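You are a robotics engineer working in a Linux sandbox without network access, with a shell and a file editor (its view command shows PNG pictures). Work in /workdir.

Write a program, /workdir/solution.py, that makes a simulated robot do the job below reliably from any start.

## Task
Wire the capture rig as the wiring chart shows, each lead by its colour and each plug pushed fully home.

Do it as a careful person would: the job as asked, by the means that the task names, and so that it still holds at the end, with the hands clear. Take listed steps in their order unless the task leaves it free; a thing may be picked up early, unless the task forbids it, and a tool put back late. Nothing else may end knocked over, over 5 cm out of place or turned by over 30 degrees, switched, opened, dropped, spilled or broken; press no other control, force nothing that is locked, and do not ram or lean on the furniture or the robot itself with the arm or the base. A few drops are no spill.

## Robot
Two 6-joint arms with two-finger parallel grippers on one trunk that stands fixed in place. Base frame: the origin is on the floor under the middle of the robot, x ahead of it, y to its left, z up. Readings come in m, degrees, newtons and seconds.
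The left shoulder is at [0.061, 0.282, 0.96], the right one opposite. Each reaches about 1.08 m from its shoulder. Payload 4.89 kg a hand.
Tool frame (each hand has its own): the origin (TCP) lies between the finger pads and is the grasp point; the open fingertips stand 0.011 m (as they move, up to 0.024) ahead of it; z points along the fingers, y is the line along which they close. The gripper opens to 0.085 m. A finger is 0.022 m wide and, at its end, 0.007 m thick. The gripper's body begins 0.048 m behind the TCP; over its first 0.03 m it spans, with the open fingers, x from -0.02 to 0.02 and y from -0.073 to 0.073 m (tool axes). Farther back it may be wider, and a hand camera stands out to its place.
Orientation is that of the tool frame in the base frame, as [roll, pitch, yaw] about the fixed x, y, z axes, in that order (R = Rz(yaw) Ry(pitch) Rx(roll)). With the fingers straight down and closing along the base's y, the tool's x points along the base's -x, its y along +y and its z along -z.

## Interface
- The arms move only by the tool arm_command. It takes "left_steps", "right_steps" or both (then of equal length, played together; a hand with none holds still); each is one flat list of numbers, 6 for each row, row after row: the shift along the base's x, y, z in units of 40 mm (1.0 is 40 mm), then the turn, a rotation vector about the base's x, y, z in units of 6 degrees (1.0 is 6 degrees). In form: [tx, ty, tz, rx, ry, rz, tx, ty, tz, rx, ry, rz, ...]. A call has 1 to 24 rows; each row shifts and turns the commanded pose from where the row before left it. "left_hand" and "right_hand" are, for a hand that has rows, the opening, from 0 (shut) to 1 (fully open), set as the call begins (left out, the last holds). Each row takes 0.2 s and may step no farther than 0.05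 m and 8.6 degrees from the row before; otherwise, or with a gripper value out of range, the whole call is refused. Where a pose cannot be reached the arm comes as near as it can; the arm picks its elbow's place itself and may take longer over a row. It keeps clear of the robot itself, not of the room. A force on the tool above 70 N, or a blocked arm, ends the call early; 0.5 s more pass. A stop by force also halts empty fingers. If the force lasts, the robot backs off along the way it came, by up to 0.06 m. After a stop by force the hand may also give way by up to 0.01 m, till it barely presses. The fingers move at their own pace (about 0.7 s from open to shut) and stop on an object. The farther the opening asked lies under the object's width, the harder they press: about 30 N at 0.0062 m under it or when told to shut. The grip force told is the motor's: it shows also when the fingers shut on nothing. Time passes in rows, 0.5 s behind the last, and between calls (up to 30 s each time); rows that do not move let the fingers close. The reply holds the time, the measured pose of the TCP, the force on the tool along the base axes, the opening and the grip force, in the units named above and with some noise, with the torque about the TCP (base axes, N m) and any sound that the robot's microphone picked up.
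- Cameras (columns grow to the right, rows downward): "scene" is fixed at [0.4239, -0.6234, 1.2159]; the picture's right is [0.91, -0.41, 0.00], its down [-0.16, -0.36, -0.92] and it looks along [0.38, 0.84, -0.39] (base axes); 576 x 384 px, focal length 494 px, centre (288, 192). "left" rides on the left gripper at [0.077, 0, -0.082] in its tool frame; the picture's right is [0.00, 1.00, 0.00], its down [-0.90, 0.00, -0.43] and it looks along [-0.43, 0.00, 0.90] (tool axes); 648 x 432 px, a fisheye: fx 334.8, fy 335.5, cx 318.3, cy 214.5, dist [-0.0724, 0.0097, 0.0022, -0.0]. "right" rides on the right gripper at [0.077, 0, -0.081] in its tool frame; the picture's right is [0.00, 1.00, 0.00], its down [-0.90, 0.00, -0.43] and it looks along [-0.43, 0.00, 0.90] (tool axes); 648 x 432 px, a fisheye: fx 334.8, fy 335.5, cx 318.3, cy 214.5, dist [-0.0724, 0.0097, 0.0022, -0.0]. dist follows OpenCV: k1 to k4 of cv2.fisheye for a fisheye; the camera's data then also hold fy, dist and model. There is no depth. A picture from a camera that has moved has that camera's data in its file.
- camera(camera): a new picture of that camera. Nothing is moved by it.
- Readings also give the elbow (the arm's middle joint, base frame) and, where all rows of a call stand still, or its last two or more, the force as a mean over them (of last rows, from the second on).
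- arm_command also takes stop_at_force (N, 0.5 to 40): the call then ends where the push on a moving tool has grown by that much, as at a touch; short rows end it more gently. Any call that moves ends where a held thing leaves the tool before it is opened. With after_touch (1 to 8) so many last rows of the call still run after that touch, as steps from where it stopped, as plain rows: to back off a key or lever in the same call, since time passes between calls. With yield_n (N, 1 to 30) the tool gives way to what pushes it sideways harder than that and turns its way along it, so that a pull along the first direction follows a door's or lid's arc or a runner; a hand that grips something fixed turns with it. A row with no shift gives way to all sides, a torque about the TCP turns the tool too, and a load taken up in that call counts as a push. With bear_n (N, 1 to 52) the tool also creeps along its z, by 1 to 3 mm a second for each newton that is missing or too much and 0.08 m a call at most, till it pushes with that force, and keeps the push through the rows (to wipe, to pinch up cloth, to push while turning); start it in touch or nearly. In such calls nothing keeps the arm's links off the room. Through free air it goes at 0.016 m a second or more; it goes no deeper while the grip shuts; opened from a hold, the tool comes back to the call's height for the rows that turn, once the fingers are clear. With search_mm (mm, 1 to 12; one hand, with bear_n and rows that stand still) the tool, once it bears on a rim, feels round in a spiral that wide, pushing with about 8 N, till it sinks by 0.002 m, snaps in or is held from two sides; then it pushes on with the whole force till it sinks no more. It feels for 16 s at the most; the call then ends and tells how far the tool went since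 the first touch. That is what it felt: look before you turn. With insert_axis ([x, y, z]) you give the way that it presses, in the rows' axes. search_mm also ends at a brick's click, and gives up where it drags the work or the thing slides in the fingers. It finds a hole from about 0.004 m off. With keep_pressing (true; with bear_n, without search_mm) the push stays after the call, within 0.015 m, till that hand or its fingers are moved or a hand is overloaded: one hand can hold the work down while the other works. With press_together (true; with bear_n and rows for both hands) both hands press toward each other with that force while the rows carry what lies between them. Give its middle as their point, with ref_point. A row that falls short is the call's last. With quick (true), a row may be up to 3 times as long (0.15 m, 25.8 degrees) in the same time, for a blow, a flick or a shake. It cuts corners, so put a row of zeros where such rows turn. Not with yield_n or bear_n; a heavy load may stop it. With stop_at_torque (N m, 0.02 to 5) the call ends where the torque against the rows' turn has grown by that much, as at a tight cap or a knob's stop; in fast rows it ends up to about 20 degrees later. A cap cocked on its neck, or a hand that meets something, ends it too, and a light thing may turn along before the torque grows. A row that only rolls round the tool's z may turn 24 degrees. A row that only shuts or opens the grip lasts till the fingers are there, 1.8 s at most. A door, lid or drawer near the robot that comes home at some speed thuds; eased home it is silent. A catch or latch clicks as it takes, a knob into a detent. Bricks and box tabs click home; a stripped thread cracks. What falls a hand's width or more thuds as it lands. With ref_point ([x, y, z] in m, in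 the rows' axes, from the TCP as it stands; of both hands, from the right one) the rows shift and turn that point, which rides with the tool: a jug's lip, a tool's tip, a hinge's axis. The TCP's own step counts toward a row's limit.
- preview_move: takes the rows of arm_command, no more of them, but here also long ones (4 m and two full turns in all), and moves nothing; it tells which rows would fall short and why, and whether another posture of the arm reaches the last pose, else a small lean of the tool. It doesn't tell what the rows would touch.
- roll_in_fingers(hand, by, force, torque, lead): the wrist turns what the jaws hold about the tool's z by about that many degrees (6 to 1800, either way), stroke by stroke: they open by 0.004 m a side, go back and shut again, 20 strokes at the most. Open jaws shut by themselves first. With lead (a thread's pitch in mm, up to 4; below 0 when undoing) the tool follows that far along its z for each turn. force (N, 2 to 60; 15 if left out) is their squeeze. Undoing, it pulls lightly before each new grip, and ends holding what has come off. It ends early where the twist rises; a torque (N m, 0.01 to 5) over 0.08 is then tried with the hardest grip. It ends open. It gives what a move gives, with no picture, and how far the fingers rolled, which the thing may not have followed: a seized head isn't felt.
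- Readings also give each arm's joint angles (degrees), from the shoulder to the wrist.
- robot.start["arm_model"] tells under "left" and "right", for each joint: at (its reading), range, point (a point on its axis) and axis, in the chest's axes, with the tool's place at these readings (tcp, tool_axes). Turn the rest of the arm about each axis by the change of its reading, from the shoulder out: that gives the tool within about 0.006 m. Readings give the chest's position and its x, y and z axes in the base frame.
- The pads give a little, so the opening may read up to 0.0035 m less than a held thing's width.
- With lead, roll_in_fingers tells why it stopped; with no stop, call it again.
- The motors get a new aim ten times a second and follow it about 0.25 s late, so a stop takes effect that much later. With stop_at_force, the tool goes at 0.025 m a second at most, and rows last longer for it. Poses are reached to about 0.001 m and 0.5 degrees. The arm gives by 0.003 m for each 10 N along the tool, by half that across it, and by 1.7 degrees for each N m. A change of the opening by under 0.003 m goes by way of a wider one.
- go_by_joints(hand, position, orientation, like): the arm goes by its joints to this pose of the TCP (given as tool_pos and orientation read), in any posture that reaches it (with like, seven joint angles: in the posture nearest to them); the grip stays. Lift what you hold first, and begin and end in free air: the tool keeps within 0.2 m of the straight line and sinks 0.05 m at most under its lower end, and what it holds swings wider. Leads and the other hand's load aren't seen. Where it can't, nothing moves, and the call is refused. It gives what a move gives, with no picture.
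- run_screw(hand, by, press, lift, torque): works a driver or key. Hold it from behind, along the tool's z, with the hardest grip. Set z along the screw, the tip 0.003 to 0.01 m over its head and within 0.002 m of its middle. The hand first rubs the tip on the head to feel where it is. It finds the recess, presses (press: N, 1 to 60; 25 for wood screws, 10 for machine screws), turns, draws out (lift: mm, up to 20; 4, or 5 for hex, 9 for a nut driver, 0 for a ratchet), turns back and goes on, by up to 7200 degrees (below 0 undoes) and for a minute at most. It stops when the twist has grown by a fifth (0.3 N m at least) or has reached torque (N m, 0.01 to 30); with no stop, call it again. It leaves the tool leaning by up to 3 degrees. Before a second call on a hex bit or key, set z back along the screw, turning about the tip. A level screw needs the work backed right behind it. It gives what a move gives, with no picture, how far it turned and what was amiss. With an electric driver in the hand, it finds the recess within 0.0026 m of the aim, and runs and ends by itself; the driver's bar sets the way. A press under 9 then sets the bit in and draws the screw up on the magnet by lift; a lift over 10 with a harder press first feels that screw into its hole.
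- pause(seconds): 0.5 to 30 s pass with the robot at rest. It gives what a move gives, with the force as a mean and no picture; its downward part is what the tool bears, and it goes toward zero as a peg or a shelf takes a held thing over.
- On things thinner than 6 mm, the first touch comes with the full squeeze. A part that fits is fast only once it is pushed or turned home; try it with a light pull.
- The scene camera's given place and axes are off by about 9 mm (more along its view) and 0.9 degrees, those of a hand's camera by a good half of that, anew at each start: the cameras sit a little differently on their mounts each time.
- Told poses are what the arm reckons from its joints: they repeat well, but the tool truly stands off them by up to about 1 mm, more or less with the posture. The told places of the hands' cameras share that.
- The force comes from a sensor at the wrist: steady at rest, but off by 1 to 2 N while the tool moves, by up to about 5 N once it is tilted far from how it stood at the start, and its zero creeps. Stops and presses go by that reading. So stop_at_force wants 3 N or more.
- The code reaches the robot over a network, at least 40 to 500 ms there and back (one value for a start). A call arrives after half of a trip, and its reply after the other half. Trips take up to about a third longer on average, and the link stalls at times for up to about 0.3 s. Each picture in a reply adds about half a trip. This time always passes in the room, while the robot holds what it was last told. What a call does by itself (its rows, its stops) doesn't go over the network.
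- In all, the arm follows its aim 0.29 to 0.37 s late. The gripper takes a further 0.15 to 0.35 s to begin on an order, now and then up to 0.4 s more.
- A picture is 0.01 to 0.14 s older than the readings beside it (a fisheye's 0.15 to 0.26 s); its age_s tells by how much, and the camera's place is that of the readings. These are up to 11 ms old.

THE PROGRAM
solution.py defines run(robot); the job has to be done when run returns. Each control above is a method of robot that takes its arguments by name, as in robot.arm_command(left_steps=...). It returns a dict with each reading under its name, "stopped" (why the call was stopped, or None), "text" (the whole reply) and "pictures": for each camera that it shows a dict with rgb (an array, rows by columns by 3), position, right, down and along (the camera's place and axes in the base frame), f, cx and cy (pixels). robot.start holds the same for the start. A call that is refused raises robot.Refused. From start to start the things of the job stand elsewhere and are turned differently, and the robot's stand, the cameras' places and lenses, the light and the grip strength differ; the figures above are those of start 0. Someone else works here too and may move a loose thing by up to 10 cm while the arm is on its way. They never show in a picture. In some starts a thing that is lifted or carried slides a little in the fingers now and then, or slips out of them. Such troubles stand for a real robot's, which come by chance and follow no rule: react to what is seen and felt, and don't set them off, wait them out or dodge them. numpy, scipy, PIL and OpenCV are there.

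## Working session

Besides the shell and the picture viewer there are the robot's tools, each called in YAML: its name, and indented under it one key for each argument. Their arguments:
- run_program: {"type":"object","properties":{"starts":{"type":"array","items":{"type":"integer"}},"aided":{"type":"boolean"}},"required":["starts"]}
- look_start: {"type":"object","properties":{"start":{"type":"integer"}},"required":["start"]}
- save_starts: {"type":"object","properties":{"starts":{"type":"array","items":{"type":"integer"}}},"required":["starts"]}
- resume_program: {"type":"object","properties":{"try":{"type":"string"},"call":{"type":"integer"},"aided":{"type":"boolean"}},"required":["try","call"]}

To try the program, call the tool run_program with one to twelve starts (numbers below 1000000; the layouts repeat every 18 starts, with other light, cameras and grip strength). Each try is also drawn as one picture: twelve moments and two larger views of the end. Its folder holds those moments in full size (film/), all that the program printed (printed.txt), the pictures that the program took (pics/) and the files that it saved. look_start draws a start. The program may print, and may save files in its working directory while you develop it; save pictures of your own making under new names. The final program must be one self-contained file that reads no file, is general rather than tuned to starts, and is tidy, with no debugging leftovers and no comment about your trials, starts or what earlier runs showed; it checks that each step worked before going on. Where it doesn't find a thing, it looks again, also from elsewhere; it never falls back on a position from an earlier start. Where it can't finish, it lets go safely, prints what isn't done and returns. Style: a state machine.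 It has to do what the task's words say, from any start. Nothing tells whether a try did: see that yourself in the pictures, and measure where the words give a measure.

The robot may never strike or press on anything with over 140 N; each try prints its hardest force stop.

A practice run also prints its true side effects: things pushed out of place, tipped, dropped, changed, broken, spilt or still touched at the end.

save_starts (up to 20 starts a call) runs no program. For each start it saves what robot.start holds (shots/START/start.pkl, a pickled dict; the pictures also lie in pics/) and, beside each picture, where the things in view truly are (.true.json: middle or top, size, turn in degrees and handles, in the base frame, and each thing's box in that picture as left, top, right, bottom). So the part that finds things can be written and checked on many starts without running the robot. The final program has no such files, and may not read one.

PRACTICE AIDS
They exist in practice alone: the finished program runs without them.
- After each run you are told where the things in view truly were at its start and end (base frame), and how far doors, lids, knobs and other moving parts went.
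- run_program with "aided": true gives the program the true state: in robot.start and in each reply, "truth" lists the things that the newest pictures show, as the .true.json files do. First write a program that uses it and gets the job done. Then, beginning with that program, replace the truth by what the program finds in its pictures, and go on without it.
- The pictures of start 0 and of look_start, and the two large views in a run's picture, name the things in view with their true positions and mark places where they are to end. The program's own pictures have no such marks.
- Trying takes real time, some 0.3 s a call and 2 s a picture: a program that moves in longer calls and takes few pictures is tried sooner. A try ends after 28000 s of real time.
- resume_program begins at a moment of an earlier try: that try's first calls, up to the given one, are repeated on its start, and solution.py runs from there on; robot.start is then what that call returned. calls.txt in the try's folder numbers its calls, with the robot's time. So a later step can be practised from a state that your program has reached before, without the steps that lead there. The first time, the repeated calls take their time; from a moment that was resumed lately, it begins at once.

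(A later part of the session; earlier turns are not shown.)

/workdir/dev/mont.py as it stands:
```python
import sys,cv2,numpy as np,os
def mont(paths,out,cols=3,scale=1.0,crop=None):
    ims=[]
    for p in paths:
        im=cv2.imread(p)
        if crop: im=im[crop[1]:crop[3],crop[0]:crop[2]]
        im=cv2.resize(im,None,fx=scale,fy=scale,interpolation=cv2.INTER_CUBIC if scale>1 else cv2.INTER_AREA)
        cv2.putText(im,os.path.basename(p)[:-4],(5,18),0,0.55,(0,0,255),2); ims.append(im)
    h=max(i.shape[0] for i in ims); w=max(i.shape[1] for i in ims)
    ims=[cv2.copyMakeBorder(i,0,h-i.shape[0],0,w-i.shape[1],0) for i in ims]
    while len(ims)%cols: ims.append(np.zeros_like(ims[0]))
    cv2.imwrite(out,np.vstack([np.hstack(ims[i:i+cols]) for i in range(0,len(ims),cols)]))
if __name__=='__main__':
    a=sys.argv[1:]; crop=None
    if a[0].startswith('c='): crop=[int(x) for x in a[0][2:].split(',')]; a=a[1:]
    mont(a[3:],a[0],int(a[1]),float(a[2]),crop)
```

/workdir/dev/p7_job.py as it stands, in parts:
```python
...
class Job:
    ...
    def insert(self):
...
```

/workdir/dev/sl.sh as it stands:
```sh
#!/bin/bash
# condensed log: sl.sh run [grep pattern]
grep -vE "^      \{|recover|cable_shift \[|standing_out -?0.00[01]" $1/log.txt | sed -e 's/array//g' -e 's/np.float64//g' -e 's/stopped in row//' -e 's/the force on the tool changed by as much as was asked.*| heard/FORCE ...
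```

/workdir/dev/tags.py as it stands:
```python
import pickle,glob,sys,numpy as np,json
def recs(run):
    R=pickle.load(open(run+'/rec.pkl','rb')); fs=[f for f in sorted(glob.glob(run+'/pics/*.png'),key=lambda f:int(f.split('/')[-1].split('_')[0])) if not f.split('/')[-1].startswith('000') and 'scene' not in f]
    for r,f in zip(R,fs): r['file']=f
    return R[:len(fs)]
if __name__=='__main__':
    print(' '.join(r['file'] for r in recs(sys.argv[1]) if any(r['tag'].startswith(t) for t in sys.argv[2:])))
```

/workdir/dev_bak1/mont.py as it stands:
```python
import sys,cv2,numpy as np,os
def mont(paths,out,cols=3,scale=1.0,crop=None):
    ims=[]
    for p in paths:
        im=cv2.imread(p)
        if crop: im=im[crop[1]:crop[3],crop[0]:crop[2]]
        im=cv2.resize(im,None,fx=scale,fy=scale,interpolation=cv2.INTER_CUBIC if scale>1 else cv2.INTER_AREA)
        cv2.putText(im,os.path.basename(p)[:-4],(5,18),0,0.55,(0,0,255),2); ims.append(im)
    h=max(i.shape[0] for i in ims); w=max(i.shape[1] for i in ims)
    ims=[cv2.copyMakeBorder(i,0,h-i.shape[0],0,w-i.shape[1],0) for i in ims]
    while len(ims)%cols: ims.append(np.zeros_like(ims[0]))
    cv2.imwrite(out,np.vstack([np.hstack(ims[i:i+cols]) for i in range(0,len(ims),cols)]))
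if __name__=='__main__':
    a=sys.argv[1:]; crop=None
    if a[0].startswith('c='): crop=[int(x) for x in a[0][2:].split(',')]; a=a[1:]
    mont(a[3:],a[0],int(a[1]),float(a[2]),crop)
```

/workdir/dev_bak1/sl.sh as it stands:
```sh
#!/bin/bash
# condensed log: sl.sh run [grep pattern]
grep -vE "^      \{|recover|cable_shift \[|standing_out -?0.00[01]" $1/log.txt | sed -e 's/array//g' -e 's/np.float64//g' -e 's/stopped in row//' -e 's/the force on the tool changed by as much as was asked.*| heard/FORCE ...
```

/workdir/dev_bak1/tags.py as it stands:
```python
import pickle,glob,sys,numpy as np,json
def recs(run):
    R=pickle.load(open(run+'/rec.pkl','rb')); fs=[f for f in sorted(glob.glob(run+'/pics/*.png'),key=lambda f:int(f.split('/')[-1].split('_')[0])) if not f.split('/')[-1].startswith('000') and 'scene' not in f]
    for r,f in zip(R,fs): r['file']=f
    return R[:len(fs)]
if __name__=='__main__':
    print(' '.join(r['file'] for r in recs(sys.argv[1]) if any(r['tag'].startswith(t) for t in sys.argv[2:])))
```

run_program:
  starts: [58,76,49,67,44,64,69,71,21,25,27,18]

```text
start 58: the program ran to its end; ended at 772 s after 315 calls; force stops 0; side effects: none; picture: runs/013_start58/film.png
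truly, at the start (base frame, m): red lead middle [0.543, 0.243, 0.712]; red plug middle [0.597, 0.121, 0.746], turned 25.0 degrees; red plug middle [0.627, 0.168, 0.746], turned -47.0 degrees; blue lead middle [0.614, -0.202, 0.744]; blue plug middle [0.612, -0.058, 0.747], turned -6.0 degrees; blue plug middle [0.654, -0.086, 0.747], turned -6.0 degrees; green lead middle [0.663, 0.223, 0.743]; green plug middle [0.702, 0.09, 0.747], turned -155.0 degrees; green plug middle [0.741, 0.12, 0.747], turned -152.0 degrees; yellow lead middle [0.696, -0.143, 0.744]; yellow plug middle [0.729, -0.006, 0.746], turned -21.0 degrees; yellow plug middle [0.768, -0.036, 0.746], turned -23.0 degrees
truly, at the end (base frame, m): red lead middle [0.676, 0.194, 0.766]; red plug middle [0.798, 0.093, 0.79], turned -90.0 degrees; red plug middle [0.798, 0.275, 0.79], turned -90.0 degrees; blue lead middle [0.672, 0.106, 0.765]; blue plug middle [0.8, 0.18, 0.79], turned -90.0 degrees; blue plug middle [0.799, 0.041, 0.791], turned -90.0 degrees; green lead middle [0.672, -0.076, 0.764]; green plug middle [0.8, -0.15, 0.79], turned -90.0 degrees; green plug middle [0.8, -0.011, 0.79], turned -90.0 degrees; yellow lead middle [0.674, -0.151, 0.766]; yellow plug middle [0.8, -0.063, 0.79], turned -90.0 degrees; yellow plug middle [0.8, -0.235, 0.79], turned -90.0 degrees; roller post middle [0.683, -0.595, 0.764], turned -90.0 degrees; roller post middle [0.689, -0.65, 0.764], turned -90.0 degrees; roller post middle [0.683, -0.705, 0.764], turned -90.0 degrees; stage platter middle [0.823, -0.68, 0.759], turned -80.0 degrees
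red lead: no plug lies ready to be taken; laying it anew
All eight plugs are home.

start 76: the program ran to its end; ended at 1081 s after 397 calls; force stops 0; side effects: none; picture: runs/013_start76/film.png
truly, at the start (base frame, m): red lead middle [0.543, 0.243, 0.712]; red plug middle [0.597, 0.121, 0.746], turned 25.0 degrees; red plug middle [0.627, 0.168, 0.746], turned -47.0 degrees; blue lead middle [0.614, -0.202, 0.744]; blue plug middle [0.612, -0.058, 0.747], turned -6.0 degrees; blue plug middle [0.654, -0.086, 0.747], turned -6.0 degrees; green lead middle [0.663, 0.223, 0.743]; green plug middle [0.702, 0.09, 0.747], turned -155.0 degrees; green plug middle [0.741, 0.12, 0.747], turned -152.0 degrees; yellow lead middle [0.696, -0.143, 0.744]; yellow plug middle [0.729, -0.006, 0.746], turned -21.0 degrees; yellow plug middle [0.768, -0.036, 0.746], turned -23.0 degrees
truly, at the end (base frame, m): red lead middle [0.676, 0.194, 0.768]; red plug middle [0.798, 0.093, 0.79], turned -90.0 degrees; red plug middle [0.798, 0.275, 0.791], turned -90.0 degrees; blue lead middle [0.672, 0.107, 0.765]; blue plug middle [0.8, 0.18, 0.79], turned -90.0 degrees; blue plug middle [0.799, 0.041, 0.791], turned -90.0 degrees; green lead middle [0.672, -0.076, 0.764]; green plug middle [0.8, -0.15, 0.79], turned -90.0 degrees; green plug middle [0.799, -0.011, 0.79], turned -90.0 degrees; yellow lead middle [0.674, -0.152, 0.766]; yellow plug middle [0.8, -0.063, 0.79], turned -90.0 degrees; yellow plug middle [0.8, -0.235, 0.79], turned -90.0 degrees; roller post middle [0.683, -0.595, 0.764], turned -90.0 degrees; roller post middle [0.689, -0.65, 0.764], turned -90.0 degrees; roller post middle [0.683, -0.705, 0.764], turned -90.0 degrees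; stage platter middle [0.823, -0.68, 0.759], turned -80.0 degrees
red lead: the fingers missed its plug
red lead: no plug lies ready to be taken; laying it anew
red lead: no plug lies ready to be taken; laying it anew
red lead: no plug lies ready to be taken; laying it anew
red lead: no plug lies ready to be taken; laying it anew
red lead: no plug lies ready to be taken; laying it anew
All eight plugs are home.

start 49: the program ran to its end; ended at 801 s after 347 calls; force stops 0; side effects: none; picture: runs/013_start49/film.png
truly, at the start (base frame, m): red lead middle [0.745, 0.132, 0.76]; red plug middle [0.646, 0.034, 0.746], turned -152.0 degrees; red plug middle [0.704, 0.019, 0.746], turned -118.0 degrees; blue lead middle [0.705, -0.339, 0.743]; blue plug middle [0.681, -0.199, 0.747], turned 0.0 degrees; blue plug middle [0.729, -0.215, 0.747], turned 0.0 degrees; green lead middle [0.735, 0.105, 0.744]; green plug middle [0.763, -0.04, 0.747], turned -158.0 degrees; green plug middle [0.835, 0.019, 0.747], turned -146.0 degrees; yellow lead middle [0.765, -0.274, 0.743]; yellow plug middle [0.755, -0.13, 0.746], turned -15.0 degrees; yellow plug middle [0.798, -0.157, 0.746], turned -15.0 degrees
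truly, at the end (base frame, m): red lead middle [0.725, 0.086, 0.766]; red plug middle [0.848, -0.007, 0.79], turned -90.0 degrees; red plug middle [0.848, 0.175, 0.79], turned -90.0 degrees; blue lead middle [0.722, 0.007, 0.765]; blue plug middle [0.849, 0.08, 0.79], turned -90.0 degrees; blue plug middle [0.85, -0.059, 0.79], turned -90.0 degrees; green lead middle [0.722, -0.172, 0.766]; green plug middle [0.85, -0.25, 0.79], turned -90.0 degrees; green plug middle [0.849, -0.111, 0.79], turned -90.0 degrees; yellow lead middle [0.726, -0.262, 0.766]; yellow plug middle [0.85, -0.163, 0.79], turned -90.0 degrees; yellow plug middle [0.85, -0.335, 0.79], turned -90.0 degrees; roller post middle [0.733, -0.695, 0.764], turned -90.0 degrees; roller post middle [0.739, -0.75, 0.764], turned -90.0 degrees
green lead: no plug is fully home in hub CAM 2
All eight plugs are home.

start 67: the program ran to its end; ended at 792 s after 345 calls; force stops 0; side effects: none; picture: runs/013_start67/film.png
truly, at the start (base frame, m): red lead middle [0.745, 0.132, 0.76]; red plug middle [0.646, 0.034, 0.746], turned -152.0 degrees; red plug middle [0.704, 0.019, 0.746], turned -118.0 degrees; blue lead middle [0.705, -0.339, 0.743]; blue plug middle [0.681, -0.199, 0.747], turned 0.0 degrees; blue plug middle [0.729, -0.215, 0.747], turned 0.0 degrees; green lead middle [0.735, 0.105, 0.744]; green plug middle [0.763, -0.04, 0.747], turned -158.0 degrees; green plug middle [0.835, 0.019, 0.747], turned -146.0 degrees; yellow lead middle [0.765, -0.274, 0.743]; yellow plug middle [0.755, -0.13, 0.746], turned -15.0 degrees; yellow plug middle [0.798, -0.157, 0.746], turned -15.0 degrees
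truly, at the end (base frame, m): red lead middle [0.725, 0.087, 0.767]; red plug middle [0.847, -0.007, 0.791], turned -90.0 degrees; red plug middle [0.848, 0.175, 0.79], turned -90.0 degrees; blue lead middle [0.722, 0.007, 0.765]; blue plug middle [0.849, 0.08, 0.79], turned -90.0 degrees; blue plug middle [0.85, -0.059, 0.79], turned -90.0 degrees; green lead middle [0.722, -0.177, 0.765]; green plug middle [0.85, -0.25, 0.79], turned -90.0 degrees; green plug middle [0.849, -0.111, 0.79], turned -90.0 degrees; yellow lead middle [0.726, -0.262, 0.766]; yellow plug middle [0.85, -0.163, 0.79], turned -90.0 degrees; yellow plug middle [0.85, -0.335, 0.79], turned -90.0 degrees; roller post middle [0.733, -0.695, 0.764], turned -90.0 degrees; roller post middle [0.739, -0.75, 0.764], turned -90.0 degrees
All eight plugs are home.

start 44: the program ran to its end; ended at 701 s after 313 calls; force stops 0; side effects: none; picture: runs/013_start44/film.png
truly, at the start (base frame, m): red lead middle [0.576, 0.205, 0.741]; red plug middle [0.604, 0.067, 0.746], turned -159.0 degrees; red plug middle [0.643, 0.099, 0.746], turned -159.0 degrees; blue lead middle [0.688, -0.303, 0.743]; blue plug middle [0.609, -0.185, 0.747], turned 25.0 degrees; blue plug middle [0.659, -0.18, 0.747], turned 22.0 degrees; green lead middle [0.736, 0.227, 0.743]; green plug middle [0.726, 0.085, 0.747], turned -175.0 degrees; green plug middle [0.772, 0.105, 0.747], turned -175.0 degrees; yellow lead middle [0.753, -0.309, 0.744]; yellow plug middle [0.733, -0.159, 0.746], turned 2.0 degrees; yellow plug middle [0.771, -0.197, 0.746], turned 11.0 degrees
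truly, at the end (base frame, m): red lead middle [0.675, 0.137, 0.766]; red plug middle [0.798, 0.043, 0.79], turned -90.0 degrees; red plug middle [0.798, 0.225, 0.79], turned -90.0 degrees; blue lead middle [0.672, 0.057, 0.765]; blue plug middle [0.8, 0.13, 0.79], turned -90.0 degrees; blue plug middle [0.799, -0.009, 0.79], turned -90.0 degrees; green lead middle [0.672, -0.126, 0.764]; green plug middle [0.799, -0.2, 0.79], turned -90.0 degrees; green plug middle [0.8, -0.061, 0.79], turned -90.0 degrees; yellow lead middle [0.674, -0.202, 0.766]; yellow plug middle [0.8, -0.113, 0.79], turned -90.0 degrees; yellow plug middle [0.8, -0.285, 0.79], turned -90.0 degrees; roller post middle [0.683, -0.645, 0.764], turned -90.0 degrees; roller post middle [0.689, -0.7, 0.764], turned -90.0 degrees; roller post middle [0.683, -0.755, 0.764], turned -90.0 degrees
All eight plugs are home.

start 64: the program ran to its end; ended at 1360 s after 479 calls; force stops 0; side effects: none; picture: runs/013_start64/film.png
truly, at the start (base frame, m): red lead middle [0.726, 0.328, 0.743]; red plug middle [0.687, 0.193, 0.746], turned 173.0 degrees; red plug middle [0.736, 0.204, 0.746], turned 173.0 degrees; blue lead middle [0.748, -0.21, 0.746]; blue plug middle [0.673, -0.088, 0.747], turned 21.0 degrees; blue plug middle [0.725, -0.086, 0.748], turned 20.0 degrees; green lead middle [0.795, 0.213, 0.743]; green plug middle [0.783, 0.071, 0.747], turned -175.0 degrees; green plug middle [0.83, 0.091, 0.747], turned -175.0 degrees; yellow lead middle [0.766, -0.148, 0.744]; yellow plug middle [0.784, -0.01, 0.746], turned -16.0 degrees; yellow plug middle [0.827, -0.033, 0.746], turned -17.0 degrees
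truly, at the end (base frame, m): red lead middle [0.692, 0.273, 0.757]; red plug middle [0.755, 0.126, 0.749], turned -124.0 degrees; red plug middle [0.848, 0.325, 0.79], turned -90.0 degrees; blue lead middle [0.722, 0.156, 0.764]; blue plug middle [0.849, 0.23, 0.79], turned -90.0 degrees; blue plug middle [0.849, 0.091, 0.79], turned -90.0 degrees; green lead middle [0.722, -0.027, 0.765]; green plug middle [0.85, -0.1, 0.79], turned -90.0 degrees; green plug middle [0.85, 0.039, 0.79], turned -90.0 degrees; yellow lead middle [0.725, -0.093, 0.77]; yellow plug middle [0.85, -0.185, 0.79], turned 90.0 degrees; yellow plug middle [0.85, -0.013, 0.79], turned 90.0 degrees; roller post middle [0.733, -0.545, 0.764], turned -90.0 degrees; roller post middle [0.739, -0.6, 0.764], turned -90.0 degrees; roller post middle [0.733, -0.655, 0.764], turned -90.0 degrees
red lead: no plug lies ready to be taken; laying it anew
red lead: no plug lies ready to be taken; laying it anew
red lead: no plug lies ready to be taken; laying it anew
red lead: no plug lies ready to be taken; laying it anew
red lead: no plug lies ready to be taken; laying it anew
red lead: no plug lies ready to be taken; laying it anew
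red lead: no plug lies ready to be taken; laying it anew
red lead: no plug lies ready to be taken; laying it anew
red lead: no plug lies ready to be taken; laying it anew
red lead: no plug lies ready to be taken; laying it anew
red lead: no plug lies ready to be taken; laying it anew
red lead: no plug lies ready to be taken; laying it anew
Not done: the red lead is not plugged into hub POWER.

start 69: the program ran to its end; ended at 767 s after 341 calls; force stops 0; side effects: none; picture: runs/013_start69/film.png
truly, at the start (base frame, m): red lead middle [0.66, 0.17, 0.744]; red plug middle [0.667, 0.026, 0.746], turned -169.0 degrees; red plug middle [0.711, 0.059, 0.746], turned -166.0 degrees; blue lead middle [0.711, -0.207, 0.744]; blue plug middle [0.681, -0.068, 0.747], turned 4.0 degrees; blue plug middle [0.73, -0.081, 0.747], turned 1.0 degrees; green lead middle [0.723, 0.197, 0.744]; green plug middle [0.774, 0.064, 0.747], turned -150.0 degrees; green plug middle [0.807, 0.102, 0.747], turned -150.0 degrees; yellow lead middle [0.741, -0.236, 0.744]; yellow plug middle [0.782, -0.11, 0.747], turned -32.0 degrees; yellow plug middle [0.815, -0.123, 0.746], turned -23.0 degrees
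truly, at the end (base frame, m): red lead middle [0.725, 0.138, 0.767]; red plug middle [0.848, 0.043, 0.79], turned -90.0 degrees; red plug middle [0.848, 0.225, 0.79], turned -90.0 degrees; blue lead middle [0.722, 0.056, 0.765]; blue plug middle [0.849, 0.13, 0.79], turned -89.0 degrees; blue plug middle [0.85, -0.009, 0.79], turned -90.0 degrees; green lead middle [0.723, -0.136, 0.77]; green plug middle [0.85, -0.06, 0.79], turned 90.0 degrees; green plug middle [0.85, -0.199, 0.79], turned 90.0 degrees; yellow lead middle [0.724, -0.202, 0.766]; yellow plug middle [0.85, -0.113, 0.79], turned -90.0 degrees; yellow plug middle [0.85, -0.285, 0.79], turned -90.0 degrees; roller post middle [0.733, -0.645, 0.764], turned -90.0 degrees; roller post middle [0.739, -0.7, 0.764], turned -90.0 degrees; roller post middle [0.733, -0.755, 0.764], turned -90.0 degrees
All eight plugs are home.

start 71: the program ran to its end; ended at 707 s after 301 calls; force stops 0; side effects: none; picture: runs/013_start71/film.png
truly, at the start (base frame, m): red lead middle [0.614, 0.22, 0.743]; red plug middle [0.635, 0.081, 0.746], turned -162.0 degrees; red plug middle [0.675, 0.111, 0.746], turned -162.0 degrees; blue lead middle [0.697, -0.183, 0.744]; blue plug middle [0.612, -0.065, 0.747], turned 30.0 degrees; blue plug middle [0.661, -0.067, 0.747], turned 28.0 degrees; green lead middle [0.762, 0.177, 0.743]; green plug middle [0.721, 0.044, 0.747], turned 167.0 degrees; green plug middle [0.772, 0.049, 0.747], turned 167.0 degrees; yellow lead middle [0.769, -0.206, 0.743]; yellow plug middle [0.723, -0.072, 0.746], turned 11.0 degrees; yellow plug middle [0.773, -0.079, 0.746], turned 9.0 degrees
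truly, at the end (base frame, m): red lead middle [0.675, 0.187, 0.766]; red plug middle [0.798, 0.093, 0.79], turned -90.0 degrees; red plug middle [0.798, 0.275, 0.79], turned -89.0 degrees; blue lead middle [0.672, 0.108, 0.765]; blue plug middle [0.8, 0.18, 0.79], turned -90.0 degrees; blue plug middle [0.8, 0.041, 0.79], turned -90.0 degrees; green lead middle [0.672, -0.084, 0.765]; green plug middle [0.799, -0.15, 0.79], turned -90.0 degrees; green plug middle [0.799, -0.011, 0.791], turned -90.0 degrees; yellow lead middle [0.674, -0.152, 0.766]; yellow plug middle [0.8, -0.063, 0.79], turned -90.0 degrees; yellow plug middle [0.8, -0.235, 0.79], turned -90.0 degrees; roller post middle [0.683, -0.595, 0.764], turned -90.0 degrees; roller post middle [0.689, -0.65, 0.764], turned -90.0 degrees; roller post middle [0.683, -0.705, 0.764], turned -90.0 degrees; stage platter middle [0.823, -0.68, 0.759], turned -80.0 degrees
All eight plugs are home.

start 21: the program ran to its end; ended at 659 s after 302 calls; force stops 0; side effects: none; picture: runs/013_start21/film.png
truly, at the start (base frame, m): red lead middle [0.613, 0.15, 0.743]; red plug middle [0.63, 0.011, 0.746], turned -164.0 degrees; red plug middle [0.672, 0.04, 0.746], turned -164.0 degrees; blue lead middle [0.665, -0.337, 0.743]; blue plug middle [0.634, -0.198, 0.747], turned 3.0 degrees; blue plug middle [0.683, -0.211, 0.747], turned 3.0 degrees; green lead middle [0.752, 0.158, 0.743]; green plug middle [0.732, 0.017, 0.747], turned -179.0 degrees; green plug middle [0.78, 0.034, 0.747], turned -179.0 degrees; yellow lead middle [0.743, -0.306, 0.743]; yellow plug middle [0.715, -0.166, 0.746], turned 2.0 degrees; yellow plug middle [0.764, -0.18, 0.746], turned 2.0 degrees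; roller post middle [0.683, -0.645, 0.764], turned -90.0 degrees
truly, at the end (base frame, m): red lead middle [0.675, 0.138, 0.767]; red plug middle [0.797, 0.043, 0.791], turned -90.0 degrees; red plug middle [0.798, 0.225, 0.79], turned -90.0 degrees; blue lead middle [0.672, 0.058, 0.764]; blue plug middle [0.799, 0.13, 0.79], turned -90.0 degrees; blue plug middle [0.8, -0.009, 0.79], turned -90.0 degrees; green lead middle [0.672, -0.126, 0.764]; green plug middle [0.8, -0.199, 0.79], turned -90.0 degrees; green plug middle [0.8, -0.06, 0.79], turned -90.0 degrees; yellow lead middle [0.674, -0.202, 0.766]; yellow plug middle [0.8, -0.113, 0.79], turned -90.0 degrees; yellow plug middle [0.8, -0.285, 0.79], turned -90.0 degrees; roller post middle [0.683, -0.645, 0.764], turned -90.0 degrees; roller post middle [0.689, -0.7, 0.764], turned -90.0 degrees; roller post middle [0.683, -0.755, 0.764], turned -90.0 degrees
All eight plugs are home.

start 25: the program ran to its end; ended at 673 s after 296 calls; force stops 0; side effects: none; picture: runs/013_start25/film.png
truly, at the start (base frame, m): red lead middle [0.631, 0.348, 0.743]; red plug middle [0.632, 0.207, 0.746], turned -170.0 degrees; red plug middle [0.677, 0.234, 0.747], turned -171.0 degrees; blue lead middle [0.629, -0.206, 0.743]; blue plug middle [0.624, -0.064, 0.747], turned -7.0 degrees; blue plug middle [0.67, -0.086, 0.747], turned -7.0 degrees; green lead middle [0.704, 0.192, 0.743]; green plug middle [0.739, 0.054, 0.747], turned -156.0 degrees; green plug middle [0.777, 0.088, 0.747], turned -156.0 degrees; yellow lead middle [0.78, -0.191, 0.743]; yellow plug middle [0.725, -0.067, 0.746], turned 27.0 degrees; yellow plug middle [0.776, -0.059, 0.746], turned 27.0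 degrees
truly, at the end (base frame, m): red lead middle [0.675, 0.238, 0.767]; red plug middle [0.797, 0.143, 0.791], turned -90.0 degrees; red plug middle [0.797, 0.325, 0.791], turned -90.0 degrees; blue lead middle [0.672, 0.158, 0.764]; blue plug middle [0.8, 0.23, 0.79], turned -90.0 degrees; blue plug middle [0.799, 0.091, 0.789], turned -90.0 degrees; green lead middle [0.672, -0.026, 0.765]; green plug middle [0.8, -0.1, 0.79], turned -90.0 degrees; green plug middle [0.8, 0.039, 0.79], turned -90.0 degrees; yellow lead middle [0.675, -0.088, 0.767]; yellow plug middle [0.8, -0.013, 0.79], turned -90.0 degrees; yellow plug middle [0.8, -0.185, 0.79], turned -90.0 degrees; roller post middle [0.683, -0.545, 0.764], turned -90.0 degrees; roller post middle [0.689, -0.6, 0.764], turned -90.0 degrees; roller post middle [0.683, -0.655, 0.764], turned -90.0 degrees; stage platter middle [0.823, -0.63, 0.759], turned -80.0 degrees
All eight plugs are home.

start 27: the program ran to its end; ended at 639 s after 296 calls; force stops 0; side effects: none; picture: runs/013_start27/film.png
truly, at the start (base frame, m): red lead middle [0.609, 0.119, 0.743]; red plug middle [0.619, -0.021, 0.746], turned -166.0 degrees; red plug middle [0.662, 0.006, 0.746], turned -166.0 degrees; blue lead middle [0.671, -0.168, 0.743]; blue plug middle [0.723, -0.071, 0.747], turned -3.0 degrees; blue plug middle [0.77, -0.089, 0.747], turned -3.0 degrees; green lead middle [0.747, 0.235, 0.743]; green plug middle [0.725, 0.094, 0.747], turned -179.0 degrees; green plug middle [0.773, 0.111, 0.747], turned -179.0 degrees; yellow lead middle [0.764, -0.289, 0.743]; yellow plug middle [0.715, -0.155, 0.746], turned 11.0 degrees; yellow plug middle [0.765, -0.161, 0.746],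 turned 11.0 degrees
truly, at the end (base frame, m): red lead middle [0.675, 0.138, 0.767]; red plug middle [0.797, 0.043, 0.791], turned -90.0 degrees; red plug middle [0.797, 0.225, 0.791], turned -90.0 degrees; blue lead middle [0.691, 0.101, 0.765]; blue plug middle [0.8, 0.13, 0.79], turned -90.0 degrees; blue plug middle [0.8, -0.009, 0.79], turned -90.0 degrees; green lead middle [0.672, -0.126, 0.765]; green plug middle [0.799, -0.2, 0.79], turned -90.0 degrees; green plug middle [0.8, -0.061, 0.79], turned -90.0 degrees; yellow lead middle [0.674, -0.202, 0.766]; yellow plug middle [0.8, -0.113, 0.79], turned -90.0 degrees; yellow plug middle [0.8, -0.285, 0.79], turned -90.0 degrees; roller post middle [0.683, -0.645, 0.764], turned -90.0 degrees; roller post middle [0.689, -0.7, 0.764], turned -90.0 degrees; roller post middle [0.683, -0.755, 0.764], turned -90.0 degrees
All eight plugs are home.

start 18: the program ran to its end; ended at 699 s after 301 calls; force stops 0; side effects: none; picture: runs/013_start18/film.png
truly, at the start (base frame, m): red lead middle [0.68, 0.319, 0.743]; red plug middle [0.65, 0.183, 0.746], turned 176.0 degrees; red plug middle [0.686, 0.196, 0.747], turned 170.0 degrees; blue lead middle [0.717, -0.042, 0.743]; blue plug middle [0.668, 0.091, 0.747], turned 10.0 degrees; blue plug middle [0.718, 0.085, 0.747], turned 11.0 degrees; green lead middle [0.731, 0.205, 0.744]; green plug middle [0.768, 0.068, 0.747], turned -158.0 degrees; green plug middle [0.806, 0.101, 0.747], turned -157.0 degrees; yellow lead middle [0.728, -0.151, 0.744]; yellow plug middle [0.755, -0.013, 0.747], turned -22.0 degrees; yellow plug middle [0.801, -0.043, 0.746], turned -22.0 degrees
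truly, at the end (base frame, m): red lead middle [0.725, 0.236, 0.766]; red plug middle [0.848, 0.143, 0.79], turned -90.0 degrees; red plug middle [0.848, 0.325, 0.79], turned -90.0 degrees; blue lead middle [0.722, 0.157, 0.765]; blue plug middle [0.85, 0.23, 0.79], turned -90.0 degrees; blue plug middle [0.849, 0.091, 0.791], turned -90.0 degrees; green lead middle [0.722, -0.026, 0.765]; green plug middle [0.85, -0.1, 0.79], turned -90.0 degrees; green plug middle [0.85, 0.039, 0.79], turned -90.0 degrees; yellow lead middle [0.724, -0.102, 0.766]; yellow plug middle [0.85, -0.013, 0.79], turned -90.0 degrees; yellow plug middle [0.85, -0.185, 0.79], turned -90.0 degrees; roller post middle [0.733, -0.545, 0.764], turned -90.0 degrees; roller post middle [0.739, -0.6, 0.764], turned -90.0 degrees; roller post middle [0.733, -0.655, 0.764], turned -90.0 degrees
All eight plugs are home.
```

```bash
cd /workdir; ./dev/sl.sh runs/013_start64 "plan_cable left|plug_room|find left -> PLAN_PLUG|plan_plug left -> TAKE" 200 | tail -52 | head -34; python3 - <<'E'
import sys; sys.path.insert(0,'dev')
from tags import recs
from mont import mont
S=[r for r in recs('runs/013_start64') if r['tag'].startswith('scan red')]; f=[r['file'] for r in S[1::3]]; print(len(f))
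mont(f[:8],'v/a.png',4,0.72)
E
```

```text
 plug_room (0.0308, ([-0.0593, -0.1372, -0.043 , -1.0149, 0. , -1.7806]))
 plug_room (0.0297, ([-0.0634, -0.0492, -0.043 , 14.7498, 0. , -0.8602]))
[172-179 t=487 cpu=1.6] find left -> PLAN_PLUG ([([-0.0637, 0.0624, -0.043 , 5.8182, 0. , -2.0652]), ([-0.0647, 0.1475, -0.043 , 2.8828, 0. , -2.1676])], [])
 plug_room (0.0288, ([-0.0637, 0.0624, -0.043 , 5.8182, 0. , -2.0652]))
 plug_room (0.0127, ([-0.0647, 0.1475, -0.043 , 2.8828, 0. , -2.1676]))
[179-179 t=487 cpu=0.0] plan_plug left -> TAKE_PLUG ('CAM 1 DATA', ([-0.0647, 0.1475, -0.043 , 2.8828, 0. , -2.1676]))
[191-197 t=532 cpu=1.9] find left -> PLAN_PLUG ([([ -0.0579, 0.0557, -0.043 , -12.2922, 0. , 0.3319])], [])
 plug_room (0.0296, ([ -0.0579, 0.0557, -0.043 , -12.2922, 0. , 0.3319]))
[197-197 t=532 cpu=0.0] plan_plug left -> TAKE_PLUG ('hub CAM 1', ([ -0.0579, 0.0557, -0.043 , -12.2922, 0. , 0.3319]))
 plug_room (0.0056, ([-0.0597, -0.2886, -0.044 , 20.5531, 0. , -1.5699]))
 plug_room (0.0047, ([-0.0713, -0.2574, -0.044 , -0.5037, 0. , -0.7878]))
 plug_room (0.0172, ([ -0.0556, -0.3097, -0.044 , -42.3889, 0. , -4.4544]))
[252-259 t=699 cpu=1.6] find left -> PLAN_PLUG ([([ -0.0744, 0.1879, -0.044 , -26.4599, 0. , -1.9746]), ([-0.0676, 0.3263, -0.044 , -6.4027, 0. , -0.742 ])], [])
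 plug_room (0.0023, ([ -0.0744, 0.1879, -0.044 , -26.4599, 0. , -1.9746]))
 plug_room (0.0299, ([-0.0676, 0.3263, -0.044 , -6.4027, 0. , -0.742 ]))
[259-259 t=699 cpu=0.0] plan_plug left -> TAKE_PLUG ('BATTERY OUT', ([-0.0676, 0.3263, -0.044 , -6.4027, 0. , -0.742 ]))
[270-276 t=745 cpu=1.5] find left -> PLAN_PLUG ([([ -0.0553, 0.1672, -0.044 , -24.8445, 0. , -2.3794])], [])
 plug_room (-0.0181, ([ -0.0553, 0.1672, -0.044 , -24.8445, 0. , -2.3794]))
[276-276 t=745 cpu=0.1] plan_cable left -> TAKE_CABLE (([ -0.1211, 0.1979, -0.0282, -27.6457, 0. , 0. ]), 0.032, 0.032, 0, ([0.075, 0. ]), np.True_, 0.0855)
[287-293 t=798 cpu=1.6] find left -> PLAN_PLUG ([([ -0.1067, 0.0344, -0.044 , -50.3146, -9.9915, -0.0239])], [])
 plug_room (-0.0143, ([ -0.1067, 0.0344, -0.044 , -50.3146, -9.9915, -0.0239]))
[293-293 t=798 cpu=0.1] plan_cable left -> TAKE_CABLE (([ -0.1524, 0.0895, -0.0201, -50.465 , 0. , 0. ]), 0.032, 0.032, 0, ([0.075, 0. ]), np.True_, 0.0855)
[303-309 t=848 cpu=1.0] find left -> PLAN_PLUG ([([ -0.0992, 0.0473, -0.044 , -39.2795, -11.1953, -1.5194])], [])
 plug_room (-0.0068, ([ -0.0992, 0.0473, -0.044 , -39.2795, -11.1953, -1.5194]))
[309-309 t=848 cpu=0.1] plan_cable left -> TAKE_CABLE (([ -0.1544, 0.0931, -0.0188, -40.595 , 0. , 0. ]), 0.032, 0.032, 0, ([0.075, 0. ]), np.True_, 0.0855)
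[319-325 t=897 cpu=1.0] find left -> PLAN_PLUG ([([ -0.0989, 0.0484, -0.044 , -37.2597, -10.6356, -0.4087])], [])
 plug_room (-0.0064, ([ -0.0989, 0.0484, -0.044 , -37.2597, -10.6356, -0.4087]))
[325-325 t=897 cpu=0.1] plan_cable left -> TAKE_CABLE (([ -0.1571, 0.0938, -0.0198, -40.715 , 0. , 0. ]), 0.034, 0.034, 0, ([0.075, 0. ]), np.True_, 0.0855)
[335-341 t=945 cpu=0.9] find left -> PLAN_PLUG ([([ -0.0967, 0.0501, -0.044 , -34.9319, -10.8144, -1.7657])], [])
 plug_room (-0.0053, ([ -0.0967, 0.0501, -0.044 , -34.9319, -10.8144, -1.7657]))
[341-341 t=945 cpu=0.0] plan_cable left -> TAKE_CABLE (([ -0.1562, 0.0922, -0.0196, -36.9511, 0. , 0. ]), 0.033, 0.033, 0, ([0.075, 0. ]), np.True_, 0.0855)
[351-357 t=994 cpu=1.0] find left -> PLAN_PLUG ([([ -0.0949, 0.0501, -0.044 , -34.971 , -10.8418, -5.1906])], [])
 plug_room (-0.0052, ([ -0.0949, 0.0501, -0.044 , -34.971 , -10.8418, -5.1906]))
[357-357 t=994 cpu=0.1] plan_cable left -> TAKE_CABLE (([ -0.1543, 0.0926, -0.0201, -37.9161, 0. , 0. ]), 0.033, 0.033, 0, ([0.075, 0. ]), np.True_, 0.0855)
14
```

View /workdir/v/a.png

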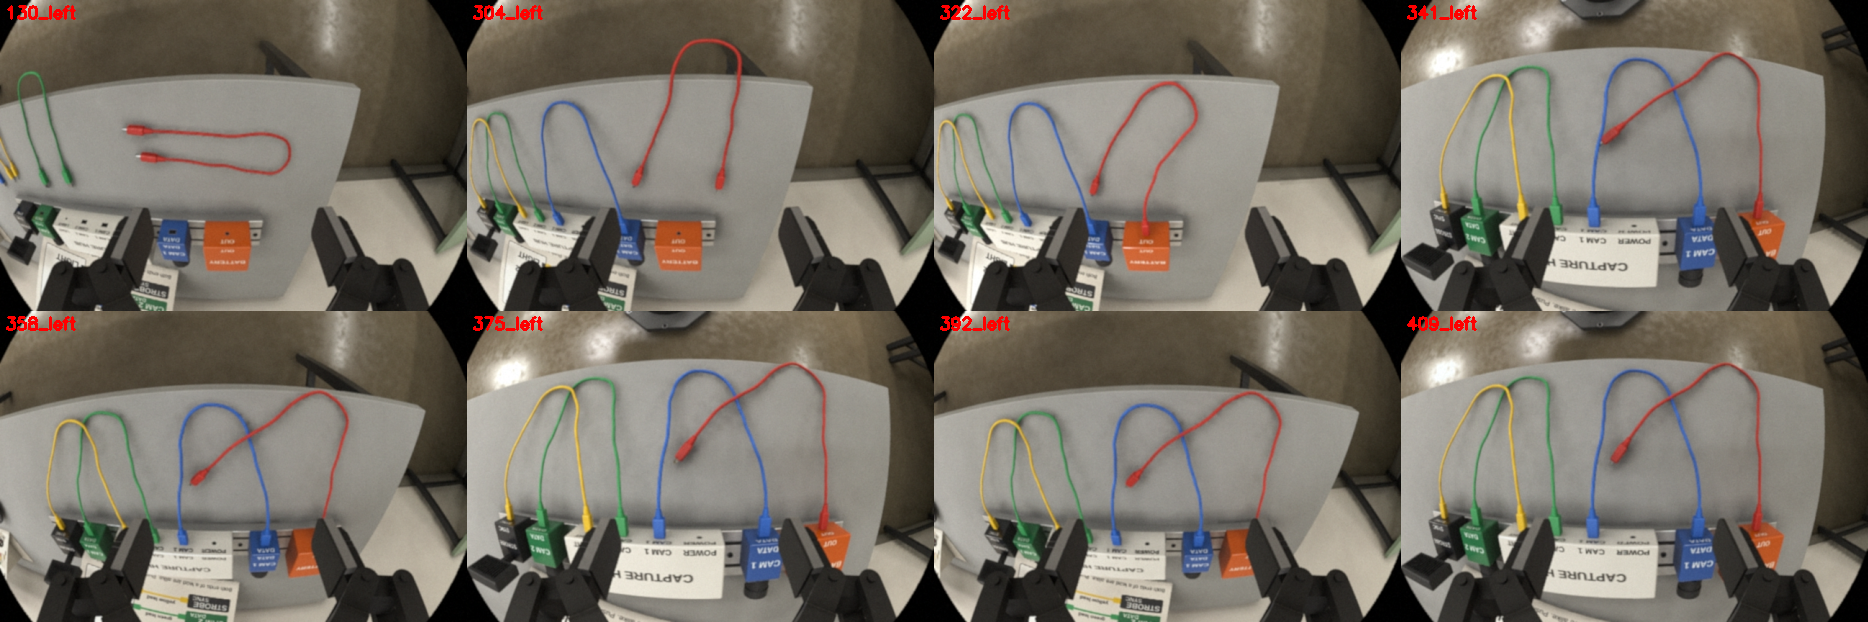

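```bash
cd /workdir; ./dev/sl.sh runs/013_start64 "plan_cable" 200 | head -6; echo; ./dev/sl.sh runs/013_start76 "plan_cable left|SETBACK|find left -> PLAN_PLUG|take_plug left|plug_room" 200 | tail -33; echo; grep -B12 -A14 SETBACK runs/013_start49/log.txt | sed -e 's/the force on the tool changed by as much as was asked.*| heard/FORCE/' -e 's/  */ /g' | cut -c1-200; python3 - <<'E'
import sys; sys.path.insert(0,'dev')
from tags import recs
from mont import mont
S=[r for r in recs('runs/013_start76') if r['tag'].startswith('scan red')]; f=[r['file'] for r in S[1::3]]; print(len(f))
mont(f[1:9],'v/a.png',4,0.72)
E
```

```text
[40-40 t=76 cpu=0.1] plan_cable right -> TAKE_CABLE (([-0.0853, -0.3628, -0.0282, -1.3627, 0. , 0. ]), 0.218, 0.222, -90, ([-0. , 0.0269]), np.True_, -0.47)
[64-64 t=147 cpu=0.1] plan_cable right -> TAKE_CABLE (([ -0.1421, -0.4882, -0.0282, -18.9548, 0. , 0. ]), 0.219, 0.221, -90, ([-0. , 0.0044]), np.True_, -0.3)
[83-83 t=206 cpu=0.1] plan_cable left -> TAKE_CABLE (([-0.0795, 0.2391, -0.0282, 11.8095, 0. , 0. ]), 0.218, 0.222, 90, ([-0. , -0.0035]), np.True_, -0.09)
[102-102 t=266 cpu=0.1] plan_cable left -> TAKE_CABLE (([-0.1299, 0.3552, -0.0282, 2.7572, 0. , 0. ]), 0.217, 0.223, 90, ([-0. , -0.006]), np.True_, 0.3)
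[122-122 t=327 cpu=0.1] plan_cable right -> TAKE_CABLE (([-0.2794, -0.418 , -0.0339, 79.6956, 0. , 0. ]), 0.218, 0.222, 90, ([0. , 0.0089]), np.True_, 0.09)
[276-276 t=745 cpu=0.1] plan_cable left -> TAKE_CABLE (([ -0.1211, 0.1979, -0.0282, -27.6457, 0. , 0. ]), 0.032, 0.032, 0, ([0.075, 0. ]), np.True_, 0.0855)

[247-252 t=596 cpu=0.2] take_plug left -> RECOVER (([ -0.1997, 0.2718, -0.044 , -160.9342, -0.0575, 6.4407]), 0.0032, PlugInHand(tip=([-0.03 , -0. , 0.0268]), tilt=(10.194879746224037)))
[254-260 t=612 cpu=1.6] find left -> PLAN_PLUG ([([-0.0268, 0.2993, -0.044 , -3.4468, 0. , 0.9326]), ([ -0.0949, 0.2927, -0.0396, -4.7174, 17.3663, -28.8014])], [])
 plug_room (0.0293, ([-0.0268, 0.2993, -0.044 , -3.4468, 0. , 0.9326]))
 plug_room (0.0036, ([ -0.0949, 0.2927, -0.0396, -4.7174, 17.3663, -28.8014]))
 SETBACK red no plug lies ready to be taken; laying it anew
[260-260 t=612 cpu=0.1] plan_cable left -> TAKE_CABLE (([-0.2563, 0.2204, -0.0282, -8.2703, 0. , 0. ]), 0.216, 0.224, -90, ([ 0. , -0.0456]), np.True_, 0.3)
[272-278 t=684 cpu=1.4] find left -> PLAN_PLUG ([([-0.0613, 0.3213, -0.044 , 1.2893, 0. , 8.6183]), ([ -0.0737, 0.2956, -0.044 , -18.5107, 0. , 0.1306])], [])
 plug_room (-0.0112, ([-0.0613, 0.3213, -0.044 , 1.2893, 0. , 8.6183]))
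 plug_room (-0.0111, ([ -0.0737, 0.2956, -0.044 , -18.5107, 0. , 0.1306]))
 SETBACK red no plug lies ready to be taken; laying it anew
[278-278 t=684 cpu=0.1] plan_cable left -> TAKE_CABLE (([-0.293 , 0.3456, -0.0403, 83.1531, 0. , 0. ]), 0.217, 0.223, 90, ([-0. , -0.0066]), np.True_, 0.3)
[290-296 t=757 cpu=1.1] find left -> PLAN_PLUG ([([ -0.0768, 0.2732, -0.044 , -16.3351, 0. , 10.0092]), ([-0.0644, 0.2971, -0.044 , 7.8437, 0. , 7.2745])], [])
 plug_room (-0.013, ([ -0.0768, 0.2732, -0.044 , -16.3351, 0. , 10.0092]))
 plug_room (-0.0133, ([-0.0644, 0.2971, -0.044 , 7.8437, 0. , 7.2745]))
 SETBACK red no plug lies ready to be taken; laying it anew
[296-296 t=757 cpu=0.1] plan_cable left -> TAKE_CABLE (([ -0.2974, 0.3031, -0.0423, -89.1977, 0. , 0. ]), 0.217, 0.223, -90, ([ 0. , -0.0088]), np.True_, 0.3)
[307-313 t=829 cpu=1.4] find left -> PLAN_PLUG ([([-0.0668, 0.3009, -0.044 , 9.0893, 0. , 3.6972]), ([ -0.0758, 0.2765, -0.044 , -15.1649, 0. , 6.8346])], [])
 plug_room (-0.0112, ([-0.0668, 0.3009, -0.044 , 9.0893, 0. , 3.6972]))
 plug_room (-0.0155, ([ -0.0758, 0.2765, -0.044 , -15.1649, 0. , 6.8346]))
 SETBACK red no plug lies ready to be taken; laying it anew
[313-313 t=829 cpu=0.1] plan_cable left -> TAKE_CABLE (([-0.2975, 0.3108, -0.0438, 85.5743, 0. , 0. ]), 0.218, 0.222, 90, ([-0. , -0.0024]), np.True_, 0.3)
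[325-331 t=902 cpu=1.1] find left -> PLAN_PLUG ([([-0.0638, 0.2931, -0.044 , 7.4466, 0. , 7.7736]), ([ -0.1601, 0.2856, -0.0507, -180.1969, -6.3087, 2.4238])], [])
 plug_room (0.0097, ([-0.0638, 0.2931, -0.044 , 7.4466, 0. , 7.7736]))
 plug_room (-1.0, ([ -0.1601, 0.2856, -0.0507, -180.1969, -6.3087, 2.4238]))
 SETBACK red no plug lies ready to be taken; laying it anew
[331-331 t=902 cpu=0.1] plan_cable left -> TAKE_CABLE (([-0.2969, 0.312 , -0.0444, 76.3127, 0. , 0. ]), 0.218, 0.222, 90, ([-0. , -0.0025]), np.True_, 0.3)
[343-349 t=975 cpu=1.1] find left -> PLAN_PLUG ([([-0.0775, 0.3281, -0.044 , 2.3004, 0. , -3.5767]), ([-0.0544, 0.2949, -0.044 , 4.3642, 0. , 0.7848])], [])
 plug_room (0.0047, ([-0.0775, 0.3281, -0.044 , 2.3004, 0. , -3.5767]))
 plug_room (0.004, ([-0.0544, 0.2949, -0.044 , 4.3642, 0. , 0.7848]))
[349-353 t=986 cpu=0.1] take_plug left -> CARRY (([-0.0538, 0.2948, -0.044 , 4.3279, -0.0117, 0.4419]), 0.0124, PlugInHand(tip=([-0.0267, 0. , 0.0251]), tilt=(10.01170367152615)))
[362-368 t=1022 cpu=1.1] find left -> PLAN_PLUG ([([-0.0878, 0.3256, -0.044 , 46.0918, 0. , 5.182 ])], [])
 plug_room (0.0308, ([-0.0878, 0.3256, -0.044 , 46.0918, 0. , 5.182 ]))
[368-372 t=1033 cpu=0.1] take_plug left -> CARRY (([-0.0875, 0.3267, -0.044 , 46.5178, 0.0021, 5.4096]), 0.0124, PlugInHand(tip=([-0.0266, 0. , 0.025 ]), tilt=(9.897919125984123)))

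 plug_room (0.0208, array([-0.1076, -0.094 , -0.043 , 11.9193, 0. , -4.0606]))
[172-172 t=415 cpu=0.0] plan_plug right -> TAKE_PLUG ('hub CAM 2', array([-0.1076, -0.094 , -0.043 , 11.9193, 0. , -4.0606]))
[172-176 t=426 cpu=0.2] take_plug right -> CARRY (array([-0.1069, -0.0933, -0.043 , 12.1 , -0.0122, -1.4272]), 0.0153, PlugInHand(tip=array([-0.0297, -0. , 0.0247]), tilt=np.float64(9.81219843590474))
[176-178 t=436 cpu=0.0] carry right -> INSERT 
 call 179 stop: stopped in row 9 (right hand): FORCE [-0.0311 -0.0258 0.0188 -0.2074 9.8 -0. ] gap 0.0147 F [-0.1, 0.4, -0.4]
 call 180 stop: stopped in row 3 (right hand): it sank and bears again, or is held from two sides; the commanded pose is now t | heard [-0.0223 -0.0266 0.0209 1.0926 0.3 -0.4 ] gap 0.0147 F [-0.5, -2.
 call 181 stop: stopped in row 5 (right hand): FORCE [-0.0219 -0.0265 0.0211 1.0926 -0.1 -0.5 ] gap 0.0147 F [-0.6, -0.6, 1.3]
 call 182 stop: stopped in row 9 (right hand): FORCE [-0.0162 -0.026 0.0211 1.0926 -1.3 -0.8 ] gap 0.0147 F [2.7, 0.0, 3.0]
[178-184 t=459 cpu=0.0] insert right -> CHECK 
 standing_out 0.005
 standing_out 0.0055
 standing_out 0.0055
 SETBACK green no plug is fully home in hub CAM 2
[184-190 t=466 cpu=0.6] check right -> TAKE_PLUG hub CAM 2
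[190-193 t=474 cpu=0.0] take_plug right -> INSERT (array([-0.0055, -0.026 , 0. , 0. , 0. , 0. ]), 0.0153, PlugInHand(tip=array([-0.0291, 0. , 0.024 ]), tilt=np.float64(10.099999999999994)))
 call 194 stop: stopped in row 3 (right hand): FORCE [-0.0254 -0.0262 0.0186 0.1926 10.1 0.2 ] gap 0.0147 F [0.5, -0.2, 0.7]
 call 195 stop: stopped in row 8 (right hand): FORCE snap [-0.0203 -0.0259 0.0189 0.1926 9.6 -0.2 ] gap 0.0147 F [-1.7, -1.1, 2.3]
[193-197 t=482 cpu=0.0] insert right -> CHECK snap
 standing_out 0.0005
[197-199 t=483 cpu=0.3] check right -> CHOOSE hub CAM 2
[199-199 t=483 cpu=0.0] choose right -> FIND ('green', None)
 scan -0.157 rec 52
 {'green': 593, 'blue': 530, 'yellow': 585, 'red': 310}
[199-205 t=492 cpu=1.7] find right -> PLAN_PLUG ([array([ -0.0311, -0.1498, -0.043 , -29.342 , 0. , 1.4753])], [])
 plug_room (0.0083, array([ -0.0311, -0.1498, -0.043 , -29.342 , 0. , 1.4753]))
[205-205 t=492 cpu=0.0] plan_plug right -> TAKE_PLUG ('CAM 2 DATA', array([ -0.0311, -0.1498, -0.043 , -29.342 , 0. , 1.4753]))
[205-209 t=503 cpu=0.2] take_plug right -> CARRY (array([ -0.0305, -0.1495, -0.043 , -28.9391, 0.074 , 0.8848]), 0.0147, PlugInHand(tip=array([-0.0294, 0. , 0.0251]), tilt=np.float64(9.526033041931575
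9
```

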